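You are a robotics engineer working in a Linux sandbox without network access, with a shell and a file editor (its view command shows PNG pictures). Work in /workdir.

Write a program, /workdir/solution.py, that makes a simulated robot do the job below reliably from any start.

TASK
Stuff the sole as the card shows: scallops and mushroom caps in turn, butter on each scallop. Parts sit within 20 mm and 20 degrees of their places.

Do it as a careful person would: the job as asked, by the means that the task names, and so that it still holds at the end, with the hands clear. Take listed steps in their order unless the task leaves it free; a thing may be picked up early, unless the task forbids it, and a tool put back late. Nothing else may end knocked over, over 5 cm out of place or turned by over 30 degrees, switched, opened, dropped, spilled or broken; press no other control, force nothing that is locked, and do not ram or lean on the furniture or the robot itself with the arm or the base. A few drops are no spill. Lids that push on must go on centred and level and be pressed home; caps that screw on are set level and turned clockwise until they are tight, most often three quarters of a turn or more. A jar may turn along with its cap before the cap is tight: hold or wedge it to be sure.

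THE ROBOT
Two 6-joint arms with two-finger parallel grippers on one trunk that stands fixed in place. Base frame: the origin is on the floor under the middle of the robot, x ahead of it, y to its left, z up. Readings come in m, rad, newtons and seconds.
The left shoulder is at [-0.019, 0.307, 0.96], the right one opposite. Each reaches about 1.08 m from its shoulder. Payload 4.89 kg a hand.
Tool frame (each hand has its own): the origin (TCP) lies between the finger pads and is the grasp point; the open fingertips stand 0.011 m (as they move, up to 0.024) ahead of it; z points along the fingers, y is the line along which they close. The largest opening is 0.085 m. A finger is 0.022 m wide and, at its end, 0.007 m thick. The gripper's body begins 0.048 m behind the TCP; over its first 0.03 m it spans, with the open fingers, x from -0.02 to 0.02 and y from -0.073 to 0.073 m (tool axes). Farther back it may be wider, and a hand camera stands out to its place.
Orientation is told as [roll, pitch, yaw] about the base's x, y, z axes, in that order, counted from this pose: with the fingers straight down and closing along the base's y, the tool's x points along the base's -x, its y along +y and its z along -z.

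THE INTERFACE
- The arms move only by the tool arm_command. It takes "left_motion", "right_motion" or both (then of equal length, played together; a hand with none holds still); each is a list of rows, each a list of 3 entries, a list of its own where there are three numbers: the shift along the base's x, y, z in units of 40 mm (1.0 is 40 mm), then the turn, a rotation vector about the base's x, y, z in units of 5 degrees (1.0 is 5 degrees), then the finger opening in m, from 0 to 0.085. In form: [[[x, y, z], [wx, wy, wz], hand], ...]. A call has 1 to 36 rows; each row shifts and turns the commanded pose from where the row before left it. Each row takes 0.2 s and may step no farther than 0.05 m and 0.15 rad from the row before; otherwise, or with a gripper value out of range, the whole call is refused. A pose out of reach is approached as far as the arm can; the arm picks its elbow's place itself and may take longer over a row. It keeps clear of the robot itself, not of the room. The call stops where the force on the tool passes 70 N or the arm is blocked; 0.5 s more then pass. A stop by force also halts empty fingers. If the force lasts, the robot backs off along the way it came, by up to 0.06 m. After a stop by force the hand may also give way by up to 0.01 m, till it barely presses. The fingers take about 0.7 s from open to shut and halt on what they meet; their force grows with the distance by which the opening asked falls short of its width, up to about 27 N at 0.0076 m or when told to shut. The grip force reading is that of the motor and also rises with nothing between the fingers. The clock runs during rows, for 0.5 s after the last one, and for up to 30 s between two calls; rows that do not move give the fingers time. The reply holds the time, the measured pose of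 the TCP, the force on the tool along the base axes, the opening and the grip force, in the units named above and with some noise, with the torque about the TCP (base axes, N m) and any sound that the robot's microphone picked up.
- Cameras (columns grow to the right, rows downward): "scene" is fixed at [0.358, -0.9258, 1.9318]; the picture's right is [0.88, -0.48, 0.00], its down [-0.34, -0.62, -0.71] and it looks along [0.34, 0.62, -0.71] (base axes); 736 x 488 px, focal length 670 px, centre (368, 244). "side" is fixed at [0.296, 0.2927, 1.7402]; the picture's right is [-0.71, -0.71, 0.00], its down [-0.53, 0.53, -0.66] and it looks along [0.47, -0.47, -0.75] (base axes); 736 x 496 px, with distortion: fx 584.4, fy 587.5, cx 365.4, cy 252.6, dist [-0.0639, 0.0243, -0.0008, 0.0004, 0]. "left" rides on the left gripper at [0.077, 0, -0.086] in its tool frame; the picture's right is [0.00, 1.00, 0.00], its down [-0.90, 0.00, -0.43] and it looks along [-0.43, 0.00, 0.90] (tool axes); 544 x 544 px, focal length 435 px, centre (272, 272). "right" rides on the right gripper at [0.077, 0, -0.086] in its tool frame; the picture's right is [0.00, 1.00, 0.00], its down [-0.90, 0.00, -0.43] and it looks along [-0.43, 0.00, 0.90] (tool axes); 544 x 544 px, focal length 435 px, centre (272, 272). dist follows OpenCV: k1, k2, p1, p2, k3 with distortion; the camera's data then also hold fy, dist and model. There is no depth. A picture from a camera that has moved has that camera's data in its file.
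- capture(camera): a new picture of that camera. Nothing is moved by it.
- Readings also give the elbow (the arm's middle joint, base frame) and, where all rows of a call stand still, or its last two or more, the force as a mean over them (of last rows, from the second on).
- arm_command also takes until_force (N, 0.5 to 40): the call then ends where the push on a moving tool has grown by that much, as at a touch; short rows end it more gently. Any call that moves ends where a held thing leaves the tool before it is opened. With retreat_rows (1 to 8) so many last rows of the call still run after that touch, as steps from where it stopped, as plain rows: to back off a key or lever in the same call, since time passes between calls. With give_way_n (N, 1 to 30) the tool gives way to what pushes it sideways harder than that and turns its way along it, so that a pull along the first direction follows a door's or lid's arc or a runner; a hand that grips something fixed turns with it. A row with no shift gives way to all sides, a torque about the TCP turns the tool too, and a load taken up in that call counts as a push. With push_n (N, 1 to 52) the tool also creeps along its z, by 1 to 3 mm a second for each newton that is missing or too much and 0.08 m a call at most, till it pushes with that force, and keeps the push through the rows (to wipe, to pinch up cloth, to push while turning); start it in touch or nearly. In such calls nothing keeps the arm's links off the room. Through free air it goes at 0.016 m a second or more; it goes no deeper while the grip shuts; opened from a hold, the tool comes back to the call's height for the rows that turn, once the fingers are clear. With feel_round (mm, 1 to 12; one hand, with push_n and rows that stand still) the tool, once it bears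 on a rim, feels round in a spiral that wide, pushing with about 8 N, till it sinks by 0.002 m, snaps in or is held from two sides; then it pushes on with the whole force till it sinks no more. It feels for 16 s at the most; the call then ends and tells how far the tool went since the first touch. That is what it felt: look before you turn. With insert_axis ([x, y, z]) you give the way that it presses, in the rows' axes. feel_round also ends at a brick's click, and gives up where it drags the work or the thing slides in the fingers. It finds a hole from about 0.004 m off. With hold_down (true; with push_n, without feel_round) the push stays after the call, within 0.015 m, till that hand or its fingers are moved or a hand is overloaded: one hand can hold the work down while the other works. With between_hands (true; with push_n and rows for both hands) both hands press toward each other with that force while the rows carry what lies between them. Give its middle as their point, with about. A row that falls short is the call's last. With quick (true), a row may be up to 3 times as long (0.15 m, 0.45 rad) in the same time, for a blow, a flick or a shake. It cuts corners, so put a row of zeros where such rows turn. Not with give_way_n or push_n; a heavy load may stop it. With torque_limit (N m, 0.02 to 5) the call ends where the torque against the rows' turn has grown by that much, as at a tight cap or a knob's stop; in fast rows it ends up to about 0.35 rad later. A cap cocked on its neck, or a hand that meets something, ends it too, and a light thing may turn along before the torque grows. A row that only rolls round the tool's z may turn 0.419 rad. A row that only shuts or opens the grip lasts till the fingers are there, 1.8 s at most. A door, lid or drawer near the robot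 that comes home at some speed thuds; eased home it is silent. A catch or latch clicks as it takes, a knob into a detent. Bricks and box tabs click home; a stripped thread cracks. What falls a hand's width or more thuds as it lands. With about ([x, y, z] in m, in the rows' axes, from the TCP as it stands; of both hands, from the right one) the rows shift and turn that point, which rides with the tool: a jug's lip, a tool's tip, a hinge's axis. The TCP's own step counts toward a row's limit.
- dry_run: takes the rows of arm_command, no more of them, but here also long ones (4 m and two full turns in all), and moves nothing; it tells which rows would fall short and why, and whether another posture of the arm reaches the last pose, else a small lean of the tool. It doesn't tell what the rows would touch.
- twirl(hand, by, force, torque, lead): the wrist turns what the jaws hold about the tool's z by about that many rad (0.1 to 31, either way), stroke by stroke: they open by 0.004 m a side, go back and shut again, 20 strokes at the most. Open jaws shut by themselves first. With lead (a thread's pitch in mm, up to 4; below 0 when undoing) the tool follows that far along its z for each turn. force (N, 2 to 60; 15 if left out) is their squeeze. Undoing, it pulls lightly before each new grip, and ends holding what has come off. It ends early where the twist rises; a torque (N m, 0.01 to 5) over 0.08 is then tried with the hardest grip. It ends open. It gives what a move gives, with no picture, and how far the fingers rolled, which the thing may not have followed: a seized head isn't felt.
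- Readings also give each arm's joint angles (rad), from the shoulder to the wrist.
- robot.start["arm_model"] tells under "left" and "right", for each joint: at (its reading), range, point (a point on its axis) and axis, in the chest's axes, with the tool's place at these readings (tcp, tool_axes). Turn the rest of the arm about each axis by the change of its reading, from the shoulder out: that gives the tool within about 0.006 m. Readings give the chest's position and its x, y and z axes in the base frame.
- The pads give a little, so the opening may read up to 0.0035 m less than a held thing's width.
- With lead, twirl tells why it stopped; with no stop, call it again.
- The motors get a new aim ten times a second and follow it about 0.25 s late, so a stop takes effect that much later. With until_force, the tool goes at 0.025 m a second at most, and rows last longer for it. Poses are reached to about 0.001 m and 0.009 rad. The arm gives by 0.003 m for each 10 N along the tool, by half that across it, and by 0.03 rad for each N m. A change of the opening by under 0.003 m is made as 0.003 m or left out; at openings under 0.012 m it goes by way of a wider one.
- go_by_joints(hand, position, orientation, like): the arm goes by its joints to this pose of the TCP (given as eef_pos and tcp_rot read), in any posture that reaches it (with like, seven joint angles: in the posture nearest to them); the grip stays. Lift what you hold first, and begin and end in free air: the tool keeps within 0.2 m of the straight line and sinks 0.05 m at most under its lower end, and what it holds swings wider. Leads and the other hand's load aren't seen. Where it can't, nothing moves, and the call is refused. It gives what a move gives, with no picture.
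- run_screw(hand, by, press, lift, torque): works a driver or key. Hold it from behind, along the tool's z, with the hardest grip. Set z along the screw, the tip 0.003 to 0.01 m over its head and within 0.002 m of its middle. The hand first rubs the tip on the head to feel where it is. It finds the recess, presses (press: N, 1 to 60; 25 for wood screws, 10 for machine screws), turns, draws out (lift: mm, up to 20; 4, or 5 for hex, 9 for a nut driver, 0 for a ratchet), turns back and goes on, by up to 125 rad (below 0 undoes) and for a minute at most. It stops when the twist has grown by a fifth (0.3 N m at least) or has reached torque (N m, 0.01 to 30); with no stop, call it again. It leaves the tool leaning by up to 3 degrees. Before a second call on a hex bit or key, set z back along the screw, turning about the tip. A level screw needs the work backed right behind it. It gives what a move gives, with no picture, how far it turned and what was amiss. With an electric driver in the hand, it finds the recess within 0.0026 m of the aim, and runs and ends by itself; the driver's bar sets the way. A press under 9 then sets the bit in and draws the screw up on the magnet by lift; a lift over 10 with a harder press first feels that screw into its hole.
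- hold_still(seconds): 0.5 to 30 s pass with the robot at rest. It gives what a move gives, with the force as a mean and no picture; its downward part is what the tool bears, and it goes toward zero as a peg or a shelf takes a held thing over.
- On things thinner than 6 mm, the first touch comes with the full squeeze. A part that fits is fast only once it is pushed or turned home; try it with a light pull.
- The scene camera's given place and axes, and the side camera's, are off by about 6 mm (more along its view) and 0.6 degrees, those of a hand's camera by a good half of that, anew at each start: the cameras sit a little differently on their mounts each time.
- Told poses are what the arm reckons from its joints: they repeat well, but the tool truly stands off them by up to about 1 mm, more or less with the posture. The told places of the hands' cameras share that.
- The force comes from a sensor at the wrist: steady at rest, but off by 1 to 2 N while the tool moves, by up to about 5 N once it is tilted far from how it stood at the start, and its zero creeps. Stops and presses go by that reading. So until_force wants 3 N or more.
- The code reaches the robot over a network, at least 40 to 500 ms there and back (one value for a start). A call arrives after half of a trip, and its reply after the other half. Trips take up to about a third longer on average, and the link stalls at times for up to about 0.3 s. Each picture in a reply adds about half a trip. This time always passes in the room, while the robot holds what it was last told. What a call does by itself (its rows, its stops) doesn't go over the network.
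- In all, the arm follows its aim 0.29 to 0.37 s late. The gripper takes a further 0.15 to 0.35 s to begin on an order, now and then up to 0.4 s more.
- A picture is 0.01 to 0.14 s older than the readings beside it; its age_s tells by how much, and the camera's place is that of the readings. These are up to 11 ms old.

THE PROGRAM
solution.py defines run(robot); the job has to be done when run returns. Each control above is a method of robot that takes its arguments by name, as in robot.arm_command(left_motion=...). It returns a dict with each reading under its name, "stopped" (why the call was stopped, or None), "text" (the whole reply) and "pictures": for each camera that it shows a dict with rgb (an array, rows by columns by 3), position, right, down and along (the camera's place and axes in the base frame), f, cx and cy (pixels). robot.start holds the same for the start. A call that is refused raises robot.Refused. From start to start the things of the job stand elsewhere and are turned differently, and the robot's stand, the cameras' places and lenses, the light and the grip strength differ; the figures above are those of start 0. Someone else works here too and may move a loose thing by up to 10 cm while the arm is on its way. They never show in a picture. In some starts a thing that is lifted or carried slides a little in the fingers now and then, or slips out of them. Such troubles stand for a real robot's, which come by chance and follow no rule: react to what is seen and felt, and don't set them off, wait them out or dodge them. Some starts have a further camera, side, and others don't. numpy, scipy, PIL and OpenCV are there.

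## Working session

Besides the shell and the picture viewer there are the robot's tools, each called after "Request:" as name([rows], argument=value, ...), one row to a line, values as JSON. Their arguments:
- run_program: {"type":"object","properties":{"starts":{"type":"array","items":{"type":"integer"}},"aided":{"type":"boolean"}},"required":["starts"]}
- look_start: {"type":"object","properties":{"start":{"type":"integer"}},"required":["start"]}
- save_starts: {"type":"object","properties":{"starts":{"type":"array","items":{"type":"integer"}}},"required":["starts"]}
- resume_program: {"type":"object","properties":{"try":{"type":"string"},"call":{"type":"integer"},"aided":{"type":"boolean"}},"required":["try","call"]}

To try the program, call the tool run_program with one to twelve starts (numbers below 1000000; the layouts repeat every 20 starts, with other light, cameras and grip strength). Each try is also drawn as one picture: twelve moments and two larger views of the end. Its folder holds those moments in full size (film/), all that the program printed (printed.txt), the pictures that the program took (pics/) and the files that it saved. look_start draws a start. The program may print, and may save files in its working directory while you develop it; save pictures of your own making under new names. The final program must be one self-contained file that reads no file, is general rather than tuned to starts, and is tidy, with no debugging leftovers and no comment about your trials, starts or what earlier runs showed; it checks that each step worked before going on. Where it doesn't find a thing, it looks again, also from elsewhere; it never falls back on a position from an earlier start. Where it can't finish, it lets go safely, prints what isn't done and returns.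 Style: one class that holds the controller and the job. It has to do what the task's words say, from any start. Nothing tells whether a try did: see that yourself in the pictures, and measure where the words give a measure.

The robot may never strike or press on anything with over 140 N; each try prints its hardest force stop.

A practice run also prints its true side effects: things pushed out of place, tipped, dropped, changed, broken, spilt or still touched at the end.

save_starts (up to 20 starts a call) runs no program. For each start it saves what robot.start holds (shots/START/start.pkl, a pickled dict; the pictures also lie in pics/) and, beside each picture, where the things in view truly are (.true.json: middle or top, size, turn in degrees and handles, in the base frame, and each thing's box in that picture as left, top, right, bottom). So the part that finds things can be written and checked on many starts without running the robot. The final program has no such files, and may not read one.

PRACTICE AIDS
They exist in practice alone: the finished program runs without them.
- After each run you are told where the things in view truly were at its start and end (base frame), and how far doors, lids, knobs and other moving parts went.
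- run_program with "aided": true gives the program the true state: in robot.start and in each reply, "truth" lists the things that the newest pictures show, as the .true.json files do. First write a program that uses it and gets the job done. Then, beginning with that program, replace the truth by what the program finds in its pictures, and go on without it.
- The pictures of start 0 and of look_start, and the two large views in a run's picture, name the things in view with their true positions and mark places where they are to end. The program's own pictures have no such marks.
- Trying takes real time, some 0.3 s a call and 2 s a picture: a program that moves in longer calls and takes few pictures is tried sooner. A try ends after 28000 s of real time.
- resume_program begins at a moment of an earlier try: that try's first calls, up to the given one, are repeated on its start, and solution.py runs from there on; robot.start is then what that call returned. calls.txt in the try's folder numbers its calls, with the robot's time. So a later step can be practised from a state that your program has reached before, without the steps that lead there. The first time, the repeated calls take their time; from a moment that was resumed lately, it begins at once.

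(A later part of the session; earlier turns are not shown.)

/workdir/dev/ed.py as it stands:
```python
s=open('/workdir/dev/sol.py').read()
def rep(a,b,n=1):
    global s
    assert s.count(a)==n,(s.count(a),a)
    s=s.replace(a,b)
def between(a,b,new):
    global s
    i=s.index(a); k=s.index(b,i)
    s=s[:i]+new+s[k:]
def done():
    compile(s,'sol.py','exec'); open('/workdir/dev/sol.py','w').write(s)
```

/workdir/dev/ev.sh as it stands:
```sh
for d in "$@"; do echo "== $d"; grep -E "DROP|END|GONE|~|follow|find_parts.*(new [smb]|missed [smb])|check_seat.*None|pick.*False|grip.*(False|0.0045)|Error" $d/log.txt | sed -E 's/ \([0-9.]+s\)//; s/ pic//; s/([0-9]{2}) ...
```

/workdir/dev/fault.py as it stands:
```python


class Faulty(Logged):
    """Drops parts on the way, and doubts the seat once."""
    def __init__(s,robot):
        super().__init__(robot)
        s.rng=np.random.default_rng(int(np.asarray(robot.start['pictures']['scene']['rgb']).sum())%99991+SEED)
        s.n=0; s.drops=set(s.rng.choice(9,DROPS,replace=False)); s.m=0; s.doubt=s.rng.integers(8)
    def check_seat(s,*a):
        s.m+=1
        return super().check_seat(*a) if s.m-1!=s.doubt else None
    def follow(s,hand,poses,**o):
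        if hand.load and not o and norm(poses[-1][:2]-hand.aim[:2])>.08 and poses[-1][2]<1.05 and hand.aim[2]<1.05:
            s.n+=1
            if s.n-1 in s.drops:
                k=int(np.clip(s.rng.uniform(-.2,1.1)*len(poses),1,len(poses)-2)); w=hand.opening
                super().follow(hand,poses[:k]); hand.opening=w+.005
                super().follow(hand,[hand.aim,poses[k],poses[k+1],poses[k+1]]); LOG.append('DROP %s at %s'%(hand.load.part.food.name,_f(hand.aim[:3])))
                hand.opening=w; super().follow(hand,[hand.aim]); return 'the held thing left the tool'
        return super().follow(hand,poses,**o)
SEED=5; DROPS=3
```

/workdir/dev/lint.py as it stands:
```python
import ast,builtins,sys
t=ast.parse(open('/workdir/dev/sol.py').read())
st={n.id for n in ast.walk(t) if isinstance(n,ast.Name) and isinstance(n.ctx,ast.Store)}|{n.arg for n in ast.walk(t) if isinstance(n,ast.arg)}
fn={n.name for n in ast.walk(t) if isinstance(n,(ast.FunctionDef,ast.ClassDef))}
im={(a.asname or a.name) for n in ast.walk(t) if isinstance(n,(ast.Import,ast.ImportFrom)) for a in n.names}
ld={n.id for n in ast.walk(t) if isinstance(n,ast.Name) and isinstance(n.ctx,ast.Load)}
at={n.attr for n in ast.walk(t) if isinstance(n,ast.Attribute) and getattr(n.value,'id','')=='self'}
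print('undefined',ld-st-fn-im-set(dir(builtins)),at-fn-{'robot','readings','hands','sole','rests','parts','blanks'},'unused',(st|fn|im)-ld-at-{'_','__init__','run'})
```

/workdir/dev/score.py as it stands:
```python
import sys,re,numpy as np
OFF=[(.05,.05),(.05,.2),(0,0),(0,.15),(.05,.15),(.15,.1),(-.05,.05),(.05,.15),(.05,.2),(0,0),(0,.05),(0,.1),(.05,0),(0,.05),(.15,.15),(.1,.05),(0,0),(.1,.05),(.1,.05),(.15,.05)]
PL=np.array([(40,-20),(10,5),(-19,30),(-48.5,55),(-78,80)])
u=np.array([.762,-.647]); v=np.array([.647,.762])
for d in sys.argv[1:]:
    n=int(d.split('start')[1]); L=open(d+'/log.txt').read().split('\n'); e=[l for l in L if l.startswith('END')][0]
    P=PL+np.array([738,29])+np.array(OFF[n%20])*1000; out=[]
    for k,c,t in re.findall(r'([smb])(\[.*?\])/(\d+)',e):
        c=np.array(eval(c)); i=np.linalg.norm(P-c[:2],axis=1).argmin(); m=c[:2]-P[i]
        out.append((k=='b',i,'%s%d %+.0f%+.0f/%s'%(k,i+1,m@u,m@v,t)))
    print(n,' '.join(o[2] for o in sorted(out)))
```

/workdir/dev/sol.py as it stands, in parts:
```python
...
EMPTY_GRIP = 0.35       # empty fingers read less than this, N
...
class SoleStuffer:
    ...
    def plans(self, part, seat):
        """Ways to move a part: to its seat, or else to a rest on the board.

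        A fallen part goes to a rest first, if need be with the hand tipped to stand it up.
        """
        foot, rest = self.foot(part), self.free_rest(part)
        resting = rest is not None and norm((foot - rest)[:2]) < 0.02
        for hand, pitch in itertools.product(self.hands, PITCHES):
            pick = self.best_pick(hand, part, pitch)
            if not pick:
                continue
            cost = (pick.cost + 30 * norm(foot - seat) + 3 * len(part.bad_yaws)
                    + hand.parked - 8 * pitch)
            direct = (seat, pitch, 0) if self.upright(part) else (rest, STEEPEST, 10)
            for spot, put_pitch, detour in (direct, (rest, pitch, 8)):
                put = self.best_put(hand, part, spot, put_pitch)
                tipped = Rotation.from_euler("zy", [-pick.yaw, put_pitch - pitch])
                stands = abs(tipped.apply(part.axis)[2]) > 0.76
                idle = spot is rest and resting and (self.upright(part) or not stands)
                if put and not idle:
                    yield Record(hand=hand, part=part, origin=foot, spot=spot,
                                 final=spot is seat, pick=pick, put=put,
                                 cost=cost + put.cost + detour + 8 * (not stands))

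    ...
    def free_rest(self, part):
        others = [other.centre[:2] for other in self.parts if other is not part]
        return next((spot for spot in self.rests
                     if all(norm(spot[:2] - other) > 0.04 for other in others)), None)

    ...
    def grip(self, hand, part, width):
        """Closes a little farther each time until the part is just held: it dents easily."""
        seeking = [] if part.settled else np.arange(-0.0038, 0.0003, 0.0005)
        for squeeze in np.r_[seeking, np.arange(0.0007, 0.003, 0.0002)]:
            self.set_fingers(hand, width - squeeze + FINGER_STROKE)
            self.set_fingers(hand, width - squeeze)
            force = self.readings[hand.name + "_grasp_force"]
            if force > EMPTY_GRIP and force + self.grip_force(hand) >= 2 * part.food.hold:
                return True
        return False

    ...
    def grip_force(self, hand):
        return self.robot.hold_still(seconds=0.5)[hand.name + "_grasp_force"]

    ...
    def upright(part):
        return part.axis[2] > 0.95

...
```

Request:
run_program(starts=[679,701], aided=true)

```text
start 679: the program ran to its end; ended at 1419 s after 602 calls; force stops 0; side effects: none; picture: runs/020_start679/film.png
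truly, at the start (base frame, m): scallop middle [0.761, -0.314, 0.884], turned -87.0 degrees; mushroom cap middle [0.764, -0.376, 0.884], turned -87.0 degrees; scallop middle [0.809, -0.312, 0.884], turned -87.0 degrees; mushroom cap middle [0.812, -0.374, 0.884], turned -87.0 degrees; scallop middle [0.856, -0.309, 0.884], turned -87.0 degrees; butter round middle [0.86, -0.371, 0.881], turned -87.0 degrees; butter round middle [0.904, -0.307, 0.881], turned -87.0 degrees; butter round middle [0.908, -0.369, 0.881], turned -87.0 degrees; stuffing tray middle [0.834, -0.342, 0.874], turned -87.0 degrees; oven dish middle [0.92, -0.55, 0.895], turned 0.0 degrees
truly, at the end (base frame, m): scallop middle [0.807, 0.156, 0.922], turned -166.0 degrees; mushroom cap middle [0.831, 0.129, 0.923], turned -86.0 degrees; scallop middle [0.868, 0.111, 0.924], turned -164.0 degrees; mushroom cap middle [0.899, 0.08, 0.924], turned -168.0 degrees; scallop middle [0.927, 0.056, 0.924], turned 20.0 degrees; butter round middle [0.805, 0.157, 0.939], turned -66.0 degrees; butter round middle [0.928, 0.052, 0.942], turned -167.0 degrees; butter round middle [0.868, 0.105, 0.942], turned -166.0 degrees; stuffing tray middle [0.834, -0.342, 0.874], turned -87.0 degrees
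truly, parts that move: cloth drawer slides from 0 (shut) to 380 (open) mm: 0 at the start, 0 to 0 on the way, 0 at the end; wrapping drawer slides from 0 (shut) to 380 (open) mm: 0 at the start, 0 to 0 on the way, 0 at the end
The scallop slipped out of the fingers.
A scallop is not where it was; looking for it.
The mushroom cap slipped out of the fingers.
A mushroom cap is not where it was; looking for it.
No grip on the mushroom cap; looking again.
No grip on the mushroom cap; looking again.
No grip on the mushroom cap; looking again.
No grip on the mushroom cap; looking again.
No grip on the mushroom cap; looking again.
The mushroom cap slipped out of the fingers.
A mushroom cap is not where it was; looking for it.
The mushroom cap slipped out of the fingers.
A mushroom cap is not where it was; looking for it.
The mushroom cap slipped out of the fingers.
A mushroom cap is not where it was; looking for it.
The place on the sole looks different; looking at the whole again.
The sole is stuffed as the card shows.

start 701: the program ran to its end; ended at 1390 s after 761 calls; force stops 0; side effects: none; picture: runs/020_start701/film.png
truly, at the start (base frame, m): scallop middle [0.671, -0.157, 0.884], turned -95.0 degrees; mushroom cap middle [0.666, -0.219, 0.884], turned -95.0 degrees; scallop middle [0.719, -0.161, 0.884], turned -95.0 degrees; mushroom cap middle [0.714, -0.223, 0.884], turned -95.0 degrees; scallop middle [0.767, -0.165, 0.884], turned -95.0 degrees; butter round middle [0.762, -0.227, 0.881], turned -95.0 degrees; butter round middle [0.815, -0.169, 0.881], turned -95.0 degrees; butter round middle [0.81, -0.231, 0.881], turned -95.0 degrees; boned sole middle [0.789, 0.228, 0.91]; wooden chopping board middle [0.815, 0.359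, 0.886], turned -87.0 degrees; stuffing tray middle [0.741, -0.194, 0.874], turned -95.0 degrees; white kitchen towel middle [0.817, 0.02, 0.874], its own corners [[0.67, -0.042, 0.876], [0.67, 0.083, 0.873], [0.68, 0.085, 0.88], [0.677, -0.036, 0.877]], 18% lying open; cloth drawer middle [0.791, 0.2, 0.73], slid to 0.0 (shut 0.0, open 0.38)
truly, at the end (base frame, m): scallop middle [0.769, 0.258, 0.924], turned -136.0 degrees; mushroom cap middle [0.799, 0.231, 0.924], turned -135.0 degrees; scallop middle [0.828, 0.206, 0.924], turned -136.0 degrees; mushroom cap middle [0.702, 0.158, 0.912], turned 62.0 degrees; scallop middle [0.707, 0.307, 0.922], turned -125.0 degrees; butter round middle [0.767, 0.258, 0.942], turned -116.0 degrees; butter round middle [0.828, 0.205, 0.942], turned -104.0 degrees; butter round middle [0.736, 0.036, 0.887], turned 149.0 degrees; wooden chopping board middle [0.815, 0.359, 0.886], turned -87.0 degrees; oven dish middle [0.82, -0.4, 0.895], turned 0.0 degrees; boned sole middle [0.788, 0.228, 0.91]; stuffing tray middle [0.741, -0.194, 0.874], turned -95.0 degrees
truly, parts that move: cloth drawer slides from 0 (shut) to 380 (open) mm: 0 at the start, 0 to 0 on the way, 0 at the end; wrapping drawer slides from 0 (shut) to 380 (open) mm: 0 at the start, 0 to 0 on the way, 0 at the end
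A mushroom cap is not where it was; looking for it.
The mushroom cap slipped out of the fingers.
A mushroom cap is not where it was; looking for it.
The mushroom cap slipped out of the fingers.
A mushroom cap is not where it was; looking for it.
No grip on the mushroom cap; looking again.
The mushroom cap slipped out of the fingers.
A mushroom cap is not where it was; looking for it.
The mushroom cap slipped out of the fingers.
A mushroom cap is not where it was; looking for it.
A butter round is not where it was; looking for it.
A butter round is not where it was; looking for it.
Not done: the mushroom cap at place 4 from the head is missing.
Not done: the butter round at place 5 from the head is missing.
```

```bash
cd /workdir; python dev/score.py runs/020_*; bash dev/ev.sh runs/020_* | grep -v ^END | cut -c1-130
```

```text
679 s1 +1-3/179 m2 +3-2/1 s3 -2+1/0 m4 -3-9/3 s5 -0-4/4 b1 +5-5/1 b3 +2-4/0 b5 -3-5/4
701 s1 +2-2/2 m2 +3-2/1 m3 +14-120/180 s3 +1-1/1 s5 -1-3/5 b1 +3-3/2 b1 +42-191/92 b3 -1-2/1
== runs/020_start679
DROP scallop at [852,32,992]
137 find_parts => n12 8 new s?[804,-24,912] missed 
DROP mushroom cap at [775,-223,967]
523 find_parts => n16 8 new m?[772,-254,879] missed 
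546k plan(right m?[772,-254,879] -> [793,5.9,906] pick 0/0 put [  0. -40.] cost 20.0) => False 
570k plan(right m?[772,-255,882] -> [793,5.9,906] pick 0/-60 put [  0. -40.] cost 24.1) => False 
592k plan(right m?[772,-253,882] -> [793,5.9,906] pick 0/60 put [  0. -40.] cost 27.1) => False 
614k plan(right m?[773,-255,881] -> [793,5.9,906] pick 0/30 put [  0. -40.] cost 37.2) => False 
637k plan(right m?[772,-255,882] -> [793,5.9,906] pick 0/-30 put [  0. -40.] cost 40.2) => False 
DROP mushroom cap at [787,-86,973]
731 find_parts => n32 8 new m?[790,-116,879] missed 
809 find_parts => n19 8 new m?[789,-116,879] missed 
874 find_parts => n18 8 new m?[789,-116,879] missed 
== runs/020_start701
193 check_part left m?[714,-223,883] => None GONE Tm[699,-197,884]/0
193k plan(left m?[714,-223,883] -> [737,281,913] pick -8/-10 put [ -8. -40.] cost 16.7) => False 
202 find_parts => n18 8 new m[698,-197,885] missed 
DROP mushroom cap at [708,-41,967]
257 find_parts => n9 8 new m?[709,-72,878] missed 
DROP mushroom cap at [722,97,973]
341 find_parts => n33 8 new m?[719,69,885] missed 
359k plan(left m?[719,69,885] -> [737,281,913] pick 0/0 put [  0. -40.] cost 6.7) => False 
420 find_parts => n33 8 new m?[718,68,885] missed 
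DROP mushroom cap at [732,221,988]
486 find_parts => n39 8 new m~?[695,157,929] missed 
708 check_part right b[697,151,933] => None GONE Tm[699,153,914]/153
717 find_parts => n69 7 new b?[674,126,898] missed m[699,153,914]/153
724 find_parts => n36 7 new  missed m[699,153,914]/153
730 find_parts => n10 7 new  missed m[699,153,914]/153
797 check_part left b?[674,126,898] => None b~?[674,129,911]/54 Tb[673,128,914]/90
797k plan(left b?[674,126,898] -> [706,307,931] pick 0/0 put [  0. -40.] cost 6.9) => False 
802 check_part left b~?[674,129,911] => None b~?[674,128,912]/90 Tb[673,128,914]/90
858 grip left b~?[674,127,914] 0.0280 => True 0.0265 0.0267 0.9
858k plan(left b~?[674,129,911] -> [696,149,903] pick 0/70 put [  0. -40.] cost 25.6) => True 
874 check_part left b~?[696,151,934] => None b~?[693,152,934]/90 Tb[694,152,935]/90
876 check_part left b~?[693,152,934] => None b~?[693,152,934]/90 Tb[694,152,935]/90
933 grip left b~?[694,153,933] 0.0240 => True 0.0227 0.0232 1.7
933k plan(left b~?[693,152,934] -> [696,149,903] pick -4/-60 put [ 48. -70.] cost 17.5) => True 
949 check_part left b~?[695,150,935] => None b~?[705,125,913]/89 Tb[706,125,914]/90
956 check_part left b~?[705,125,913] => None b~?[706,124,913]/89 Tb[706,125,914]/90
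1015 grip left b~?[706,122,914] 0.0251 => True 0.0234 0.0235 0.9
1015k plan(left b~?[705,125,913] -> [696,149,903] pick -4/90 put [ 48. -70.] cost 22.5) => True 
1036 check_part left b~?[694,152,937] => None b~?[698,128,912]/95 Tb[699,129,914]/90
1042 check_part left b~?[698,128,912] => None b~?[699,129,913]/90 Tb[699,129,914]/90
1094 grip left b~?[699,128,914] 0.0242 => True 0.0231 0.0232 1.6
1094k plan(left b~?[698,128,912] -> [696,149,903] pick 0/80 put [ 48. -70.] cost 20.1) => True 
1113 check_part left b~?[696,151,937] => None b~?[701,128,912]/95 Tb[702,129,914]/90
1120 check_part left b~?[701,128,912] => None b~?[702,128,913]/90 Tb[702,129,914]/90
1168 grip left b~?[702,127,914] 0.0240 => True 0.0231 0.0235 0.5
1168k plan(left b~?[701,128,912] -> [696,149,903] pick 0/80 put [ 48. -70.] cost 19.7) => True 
1190 check_part left b~?[696,152,937] => None b~?[696,128,907]/68 Tb[697,134,914]/90
1198 check_part left b~?[696,128,907] => None b~?[697,133,913]/90 Tb[697,134,914]/90
1265 grip left b~?[697,133,913] 0.0262 => True 0.0241 0.0244 1.6
1265k plan(left b~?[696,128,907] -> [696,149,903] pick 0/70 put [ 48. -70.] cost 18.5) => True 
1284 check_part left b~?[697,148,936] => None b~?[703,133,917]/72 Tb[705,133,914]/90
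1291 check_part left b~?[703,133,917] => None b~?[705,133,911]/94 Tb[705,133,914]/90
1356 grip left b~?[705,133,911] 0.0255 => True 0.0234 0.0235 1.5
1356k plan(left b~?[703,133,917] -> [696,149,903] pick 0/90 put [ 48. -70.] cost 18.1) => True 
1375 check_part left b~?[696,146,935] => None GONE Tm[702,158,912]/180
1379 find_parts => n43 8 new b?[740,27,865] missed m[702,158,912]/180
1382 check_part left b?[740,27,865] => None b~?[737,36,884]/90 Tb[736,36,887]/92
1382k plan(left b?[740,27,865] -> [706,307,931] pick 0/0 put [  0. -40.] cost 9.0) => False 
1386 find_parts => n0 8 new  missed m[702,158,912]/180
```

```bash
cd /workdir; grep -h -A2 -E " grip .* [smb]\?" runs/0{16,19,20}_*/log.txt | grep -E "grip|still" | sed -E 's/ \([0-9.]+s\)//; s/^[0-9]+ //; s/(left|right) //' | paste - - | cut -c1-130 | grep -E "grip m|None"; awk '$1>=523 && $1<=665' runs/020_start679/log.txt | grep -E "0.0330|check_part" | cut -c1-120 | head -5
```

```text
grip m?[650, -171.8, 884.9] 0.0340 => True 0.0321 0.0324 0.8	still_holds => pic [2.3, 0, 14.6] 1.1
grip m?[790.6, 44.7, 912.9] 0.0340 => True 0.0329 0.0333 0.8	still_holds => pic [-0.4, 0, 14.4] 0.6
grip m?[778.9, -270.6, 885.5] 0.0340 => True 0.0333 0.0335 1.2	still_holds => pic [-1.8, 0, 16.5] 0.8
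grip m?[712.5, -221.3, 885.1] 0.0340 => True 0.0321 0.0325 1.0	still_holds => pic [-1.5, 0, 15.5] 1.2
grip m?[717.4, -97, 880.7] 0.0340 => True 0.0331 0.0339 0.7	still_holds => pic [0.1, 0, 14.4] 0.4
grip m?[722.8, 43.8, 886.2] 0.0340 => True 0.0353 0.0348 0.7	still_holds => None 
grip m?[723, 43, 885.9] 0.0340 => True 0.0331 0.0336 1.3	still_holds => pic [-2.7, 0, 13.8] 0.5
grip m?[699.9, 148.1, 919.5] 0.0340 => True 0.0333 0.0336 0.8	still_holds => pic [-2.9, 0, 13.6] 0.5
grip m?[709.1, -130, 879.3] 0.0340 => True 0.0333 0.0335 0.9	still_holds => pic [0.1, -0, 16.3] 0.4
grip m?[729.5, 60.5, 911.9] 0.0340 => True 0.0333 0.0335 1.4	still_holds => pic [-0.6, -0, 14.6] 0.7
grip m?[773.2, -253.9, 881.5] 0.0340 => True 0.0329 0.0333 0.5	still_holds => pic [2.6, 0, 14.5] 0.9
grip m?[788.8, -117.7, 887.3] 0.0340 => True 0.0363 0.0345 0.8	still_holds => None 
grip m?[789, -116.8, 887.5] 0.0340 => True 0.0373 0.0357 0.6	still_holds => None 
grip m?[788.7, -118.5, 887.3] 0.0340 => True 0.0343 0.0327 1.1	still_holds => pic [-0.2, 0, 14.9] 1.1
grip m?[708.6, -72.5, 879.5] 0.0340 => True 0.0327 0.0328 1.2	still_holds => pic [-1.2, -0, 17.8] 0.9
grip m?[719.4, 70, 886.4] 0.0340 => True 0.0363 0.0357 0.6	still_holds => None 
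grip m?[719.7, 67.9, 885.3] 0.0340 => True 0.0338 0.0331 2.3	still_holds => pic [-1.2, -0, 14.2] 2.7
526 check_part right m?[772.1, -254.9, 879.4] => None m?[772.3, -255, 882.1]/0 Tm[773, -255, 880]/0 (0.7s)
539 feel_down right 0.0330 => True [772.3, -255, 901.7] (0.0s)
550 check_part right m?[772.3, -255, 882.1] => None m?[772.5, -253.5, 882]/0 Tm[773, -255, 880]/0 (0.7s)
563 feel_down right 0.0330 => True [772.5, -253.5, 901.8] (0.0s)
573 check_part right m?[772.5, -253.5, 882] => None m?[773.2, -255.6, 881.2]/0 Tm[773, -255, 880]/0 (0.7s)
```

```bash
cd /workdir/dev; cat > /tmp/e.py <<'EOF'
import sys,re; sys.path.insert(0,'/workdir/dev')
from ed import *
rep('''            force = self.readings[hand.name + "_grasp_force"]
            if force > EMPTY_GRIP and force + self.grip_force(hand) >= 2 * part.food.hold:
                return True
''','''            force, gap = (self.readings[hand.name + key] for key in ("_grasp_force", "_opening"))
            dragging = width < gap < hand.opening - 0.0003  # the tips bear on the ground
            if (force > EMPTY_GRIP and not dragging
                    and force + self.grip_force(hand) >= 2 * part.food.hold):
                return True
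''')
rep('''                idle = spot is rest and resting and (self.upright(part) or not stands)
''','''                idle = (spot is rest and resting and put_pitch == pitch
                        and (self.upright(part) or not stands))
''')
rep('''for other in self.parts if other is not part]
        return next(''','''for other in self.parts + self.blanks if other is not part]
        return next(''')
done()
EOF
python /tmp/e.py; python lint.py; awk 'length>100' sol.py; cat sol.py wrap.py fault.py > ../solution.py
```

```text
undefined {'trouble'} set() unused set()
```

Request:
run_program(starts=[701,745,768], aided=true)

```text
start 701: the program ran to its end; ended at 759 s after 415 calls; force stops 0; side effects: none; picture: runs/021_start701/film.png
truly, at the start (base frame, m): scallop middle [0.671, -0.157, 0.884], turned -95.0 degrees; mushroom cap middle [0.666, -0.219, 0.884], turned -95.0 degrees; scallop middle [0.719, -0.161, 0.884], turned -95.0 degrees; mushroom cap middle [0.714, -0.223, 0.884], turned -95.0 degrees; scallop middle [0.767, -0.165, 0.884], turned -95.0 degrees; butter round middle [0.762, -0.227, 0.881], turned -95.0 degrees; butter round middle [0.815, -0.169, 0.881], turned -95.0 degrees; butter round middle [0.81, -0.231, 0.881], turned -95.0 degrees; boned sole middle [0.789, 0.228, 0.91]; wooden chopping board middle [0.815, 0.359, 0.886], turned -87.0 degrees; stuffing tray middle [0.741, -0.194, 0.874], turned -95.0 degrees; white kitchen towel middle [0.817, 0.02, 0.874], its own corners [[0.67, -0.042, 0.876], [0.67, 0.083, 0.873], [0.68, 0.085, 0.88], [0.677, -0.036, 0.877]], 18% lying open; cloth drawer middle [0.791, 0.2, 0.73], slid to 0.0 (shut 0.0, open 0.38)
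truly, at the end (base frame, m): scallop middle [0.767, 0.256, 0.924], turned -134.0 degrees; mushroom cap middle [0.799, 0.231, 0.924], turned -135.0 degrees; scallop middle [0.828, 0.206, 0.924], turned -135.0 degrees; mushroom cap middle [0.737, 0.282, 0.922], turned 27.0 degrees; scallop middle [0.708, 0.309, 0.922], turned -126.0 degrees; butter round middle [0.771, 0.254, 0.942], turned -116.0 degrees; butter round middle [0.828, 0.206, 0.942], turned -104.0 degrees; butter round middle [0.709, 0.308, 0.94], turned -176.0 degrees; wooden chopping board middle [0.815, 0.359, 0.886], turned -87.0 degrees; oven dish middle [0.82, -0.4, 0.895], turned 0.0 degrees; boned sole middle [0.788, 0.228, 0.91]; stuffing tray middle [0.741, -0.194, 0.874], turned -95.0 degrees
truly, parts that move: cloth drawer slides from 0 (shut) to 380 (open) mm: 0 at the start, 0 to 0 on the way, 0 at the end; wrapping drawer slides from 0 (shut) to 380 (open) mm: 0 at the start, 0 to 0 on the way, 0 at the end
The mushroom cap slipped out of the fingers.
A mushroom cap is not where it was; looking for it.
The mushroom cap slipped out of the fingers.
A mushroom cap is not where it was; looking for it.
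The mushroom cap slipped out of the fingers.
A mushroom cap is not where it was; looking for it.
The place on the sole looks different; looking at the whole again.
Not done: the mushroom cap at place 4 from the head lies dome down.

start 745: the program ran to its end; ended at 1262 s after 543 calls; force stops 0; side effects: none; picture: runs/021_start745/film.png
truly, at the start (base frame, m): scallop middle [0.761, -0.259, 0.884], turned -92.0 degrees; mushroom cap middle [0.758, -0.321, 0.884], turned -92.0 degrees; scallop middle [0.808, -0.261, 0.884], turned -92.0 degrees; mushroom cap middle [0.806, -0.323, 0.884], turned -92.0 degrees; scallop middle [0.856, -0.262, 0.884], turned -92.0 degrees; butter round middle [0.854, -0.324, 0.881], turned -92.0 degrees; butter round middle [0.904, -0.264, 0.881], turned -92.0 degrees; butter round middle [0.902, -0.326, 0.881], turned -92.0 degrees; stuffing tray middle [0.831, -0.292, 0.874], turned -92.0 degrees
truly, at the end (base frame, m): scallop middle [0.866, 0.158, 0.924], turned 83.0 degrees; mushroom cap middle [0.838, 0.181, 0.923], turned -173.0 degrees; scallop middle [0.809, 0.207, 0.922], turned -172.0 degrees; mushroom cap middle [0.898, 0.13, 0.924], turned -180.0 degrees; scallop middle [0.929, 0.106, 0.924], turned -171.0 degrees; butter round middle [0.863, 0.158, 0.942], turned -174.0 degrees; butter round middle [0.93, 0.104, 0.942], turned -165.0 degrees; butter round middle [0.809, 0.207, 0.94], turned -173.0 degrees
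truly, parts that move: cloth drawer slides from 0 (shut) to 380 (open) mm: 0 at the start, 0 to 0 on the way, 0 at the end; wrapping drawer slides from 0 (shut) to 380 (open) mm: 0 at the start, 0 to 0 on the way, 0 at the end
The mushroom cap slipped out of the fingers.
A mushroom cap is not where it was; looking for it.
The scallop slipped out of the fingers.
A scallop is not where it was; looking for it.
The scallop slipped out of the fingers.
A scallop is not where it was; looking for it.
The place on the sole looks different; looking at the whole again.
The sole is stuffed as the card shows.

start 768: the program ran to its end; ended at 987 s after 475 calls; force stops 0; side effects: none; picture: runs/021_start768/film.png
truly, at the start (base frame, m): scallop middle [0.664, -0.158, 0.884], turned -92.0 degrees; mushroom cap middle [0.662, -0.22, 0.884], turned -92.0 degrees; scallop middle [0.712, -0.16, 0.884], turned -92.0 degrees; mushroom cap middle [0.71, -0.222, 0.884], turned -92.0 degrees; scallop middle [0.76, -0.161, 0.884], turned -92.0 degrees; butter round middle [0.758, -0.223, 0.881], turned -92.0 degrees; butter round middle [0.808, -0.163, 0.881], turned -92.0 degrees; butter round middle [0.806, -0.225, 0.881], turned -92.0 degrees; stuffing tray middle [0.735, -0.191, 0.874], turned -92.0 degrees; boned sole middle [0.789, 0.228, 0.91]; oven dish middle [0.82, -0.4, 0.895], turned 0.0 degrees; wooden chopping board middle [0.815, 0.359, 0.886], turned -87.0 degrees
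truly, at the end (base frame, m): scallop middle [0.77, 0.255, 0.924], turned -131.0 degrees; mushroom cap middle [0.798, 0.23, 0.924], turned -132.0 degrees; scallop middle [0.828, 0.206, 0.924], turned -135.0 degrees; mushroom cap middle [0.742, 0.282, 0.923], turned -96.0 degrees; scallop middle [0.704, 0.312, 0.922], turned 150.0 degrees; butter round middle [0.772, 0.254, 0.942], turned -121.0 degrees; butter round middle [0.827, 0.205, 0.942], turned -178.0 degrees; butter round middle [0.704, 0.31, 0.94], turned -173.0 degrees; wooden chopping board middle [0.815, 0.359, 0.886], turned -87.0 degrees; oven dish middle [0.82, -0.4, 0.895], turned 0.0 degrees; boned sole middle [0.788, 0.228, 0.91]; stuffing tray middle [0.735, -0.191, 0.874], turned -92.0 degrees
truly, parts that move: cloth drawer slides from 0 (shut) to 380 (open) mm: 0 at the start, 0 to 0 on the way, 0 at the end; wrapping drawer slides from 0 (shut) to 380 (open) mm: 0 at the start, 0 to 0 on the way, 0 at the end
The scallop slipped out of the fingers.
A scallop is not where it was; looking for it.
The mushroom cap slipped out of the fingers.
A mushroom cap is not where it was; looking for it.
The scallop slipped out of the fingers.
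A scallop is not where it was; looking for it.
No grip on the scallop; looking again.
The place on the sole looks different; looking at the whole again.
The sole is stuffed as the card shows.
```

```bash
cd /workdir; python dev/score.py runs/021_*; bash dev/ev.sh runs/021_* | grep -v ^END | cut -c1-120
```

```text
701 s1 +2-2/1 m2 +3-2/1 s3 +0-4/2 m4 -1-3/168 s5 -2-1/3 b1 +2-2/1 b3 +5-3/2 b5 -0-1/3
745 s1 +3-2/1 m2 +3-3/1 s3 -2-3/178 m4 +1-3/3 s5 +1-2/5 b1 +5-3/1 b3 -4-5/2 b5 +1-2/5
768 s1 +2-2/1 m2 +3-3/1 s3 +3-2/1 m4 +3+0/4 s5 -7-2/1 b1 +2-4/1 b3 +6-2/1 b5 -5-3/1
== runs/021_start701
DROP mushroom cap at [717,-64,967]
242 find_parts => n13 8 new m?[720,-97,879] missed 
DROP mushroom cap at [729,76,973]
327 find_parts => n30 8 new m?[728,45,881] missed 
DROP mushroom cap at [735,202,989]
402 find_parts => n27 8 new m?[708,144,926] missed 
== runs/021_start745
DROP mushroom cap at [825,79,987]
257 find_parts => n11 7 new  missed m[803,59,912]/0
263 find_parts => n14 7 new  missed m[803,59,912]/0
269 find_parts => n18 7 new  missed m[803,59,912]/0
280 find_parts => n69 7 new s[832,-273,890] missed 
293 find_parts => n16 7 new  missed m[803,59,912]/0
DROP scallop at [765,-212,959]
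514 find_parts => n33 8 new s[761,-242,891] missed 
DROP scallop at [789,19,984]
567 find_parts => n17 8 new s?[787,-61,891] missed 
== runs/021_start768
DROP scallop at [725,-115,960]
104 find_parts => n49 8 new s[715,-143,892] missed 
DROP mushroom cap at [708,-174,959]
424 find_parts => n71 8 new m[711,-205,885] b[778,-199,888] missed 
DROP scallop at [708,293,995]
565 find_parts => n25 8 new s?[716,261,923] missed 
589k plan(left s?[716,261,923] -> [708,307,914] pick 0/30 put [  0. -40.] cost 2.1) => False 
643 follow left n1 => stopped in row 1 (left hand): the held thing left the tool; the comman 
```

```bash
cd /workdir/dev; sed -n 20,38p sol.py; sed -n 103,163p sol.py; grep -n -iE "trial|start [0-9]|debug|open\(|truth|earlier|layout" sol.py; wc -l sol.py; cp sol.py ../solution.py; cp sol.py sol_v3.py
```

```text
FINGERS_DOWN = np.diag([-1.0, 1.0, -1.0])

# profile: (radius, height over the middle) in mm.  hue: (log R/G, log G/B).
# hue_spread: in any direction, and along the way that warm or cold light shifts it.
# sure_edge: the share of its outline that shows in a sure sighting.
# tip_height: fingertips over the part's foot.  hold: grip reading that carries it, N.
SCALLOP = Record(
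    name="scallop", count=3, width=0.034, height=0.021, tip_height=0.003, hold=0.9,
    profile=[(13.5, -10.5), (16.2, -9.3), (17, -7), (17, 7), (16.2, 9.3), (13.5, 10.5)],
    hue=(0.11, 0.125), hue_spread=(0.035, 0.07), sure_edge=0.84)
MUSHROOM = Record(
    name="mushroom cap", count=2, width=0.034, height=0.021, tip_height=0.002, hold=0.5,
    profile=[(13.5, -10.5), (16.5, -8), (17, -5), (17, 0), (14.7, 5), (9.5, 9), (0, 10.5)],
    hue=(0.33, 0.27), hue_spread=(0.04, 0.09), sure_edge=0.93)
BUTTER = Record(
    name="butter round", count=3, width=0.024, height=0.015, tip_height=0.004, hold=0.5,
    profile=[(12, -7.5), (12, 7.5)],
    hue=(0.08, 0.55), hue_spread=(0.09, 0.09), sure_edge=0.95)
FOODS = (SCALLOP, MUSHROOM, BUTTER)
        self.parts = []
        self.blanks = []    # sightings that came to nothing

    # ------------------------------------------------------------------ the job

    def run(self):
        try:
            self.stuff()
        except Exception as trouble:    # whatever it is, the hands must let go and get clear
            print("Cannot go on:", trouble)
        self.withdraw()
        self.report()

    def stuff(self):
        """Works on the first open step until a look at the whole sole shows none."""
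        self.search()
        if self.sole is None:
            raise RuntimeError("the sole is nowhere to be seen")
        self.inspect()
        tries = [0] * len(RECIPE)
        inspected = False
        while True:
            due = [i for i, step in enumerate(RECIPE) if tries[i] < TRIES_PER_STEP
                   and self.seat(*step) is not None and not self.occupant(*step)]
            if due:
                tries[due[0]] += 1 if self.advance(*RECIPE[due[0]]) else TRIES_PER_STEP // 2
            elif inspected:
                return
            else:
                self.inspect()
            inspected = not due

    def advance(self, food, place):
        """Takes a part to its place or toward it. False if there is none to take."""
        if not self.spares(food):
            self.search()
        seat = self.seat(food, place)
        if seat is None or self.occupant(food, place):
            return True
        plans = [plan for part in self.spares(food) for plan in self.plans(part, seat)]
        if not plans:
            for part in self.spares(food):
                self.forget(part)
                self.blanks.append(part)
            return False
        plan = min(plans, key=lambda plan: plan.cost)
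        if self.pick(plan) and self.carry(plan, place):
            self.set_down(plan.hand, plan.spot)
        if plan.hand.load:
            self.put_back(plan)
        if not self.among(plan.part, self.parts) and len(self.parts) < len(RECIPE):
            print(f"A {food.name} is not where it was; looking for it.")
            self.search(plan.part.centre)
        return True

    def seat(self, food, place):
        """Where the foot of a step's part belongs; None for butter without a scallop."""
        if food is BUTTER:
            scallop = self.occupant(SCALLOP, place)
            return scallop and scallop.centre + UP * SCALLOP.height / 2
        if self.sole is None:
845:            trials = start + grid / 2 ** level
846:            scores = score(trials)
847:            start = trials[scores.argmax()]
996 sol.py
```

```bash
cd /workdir/dev; sed -i 's/\btrials\b/candidates/g' sol.py; python lint.py; cp sol.py ../solution.py; cp sol.py sol_v3.py; md5sum ../solution.py
```

```text
undefined {'trouble'} set() unused set()
5b6c8b578e752d8890811f85ed724356  ../solution.py
```

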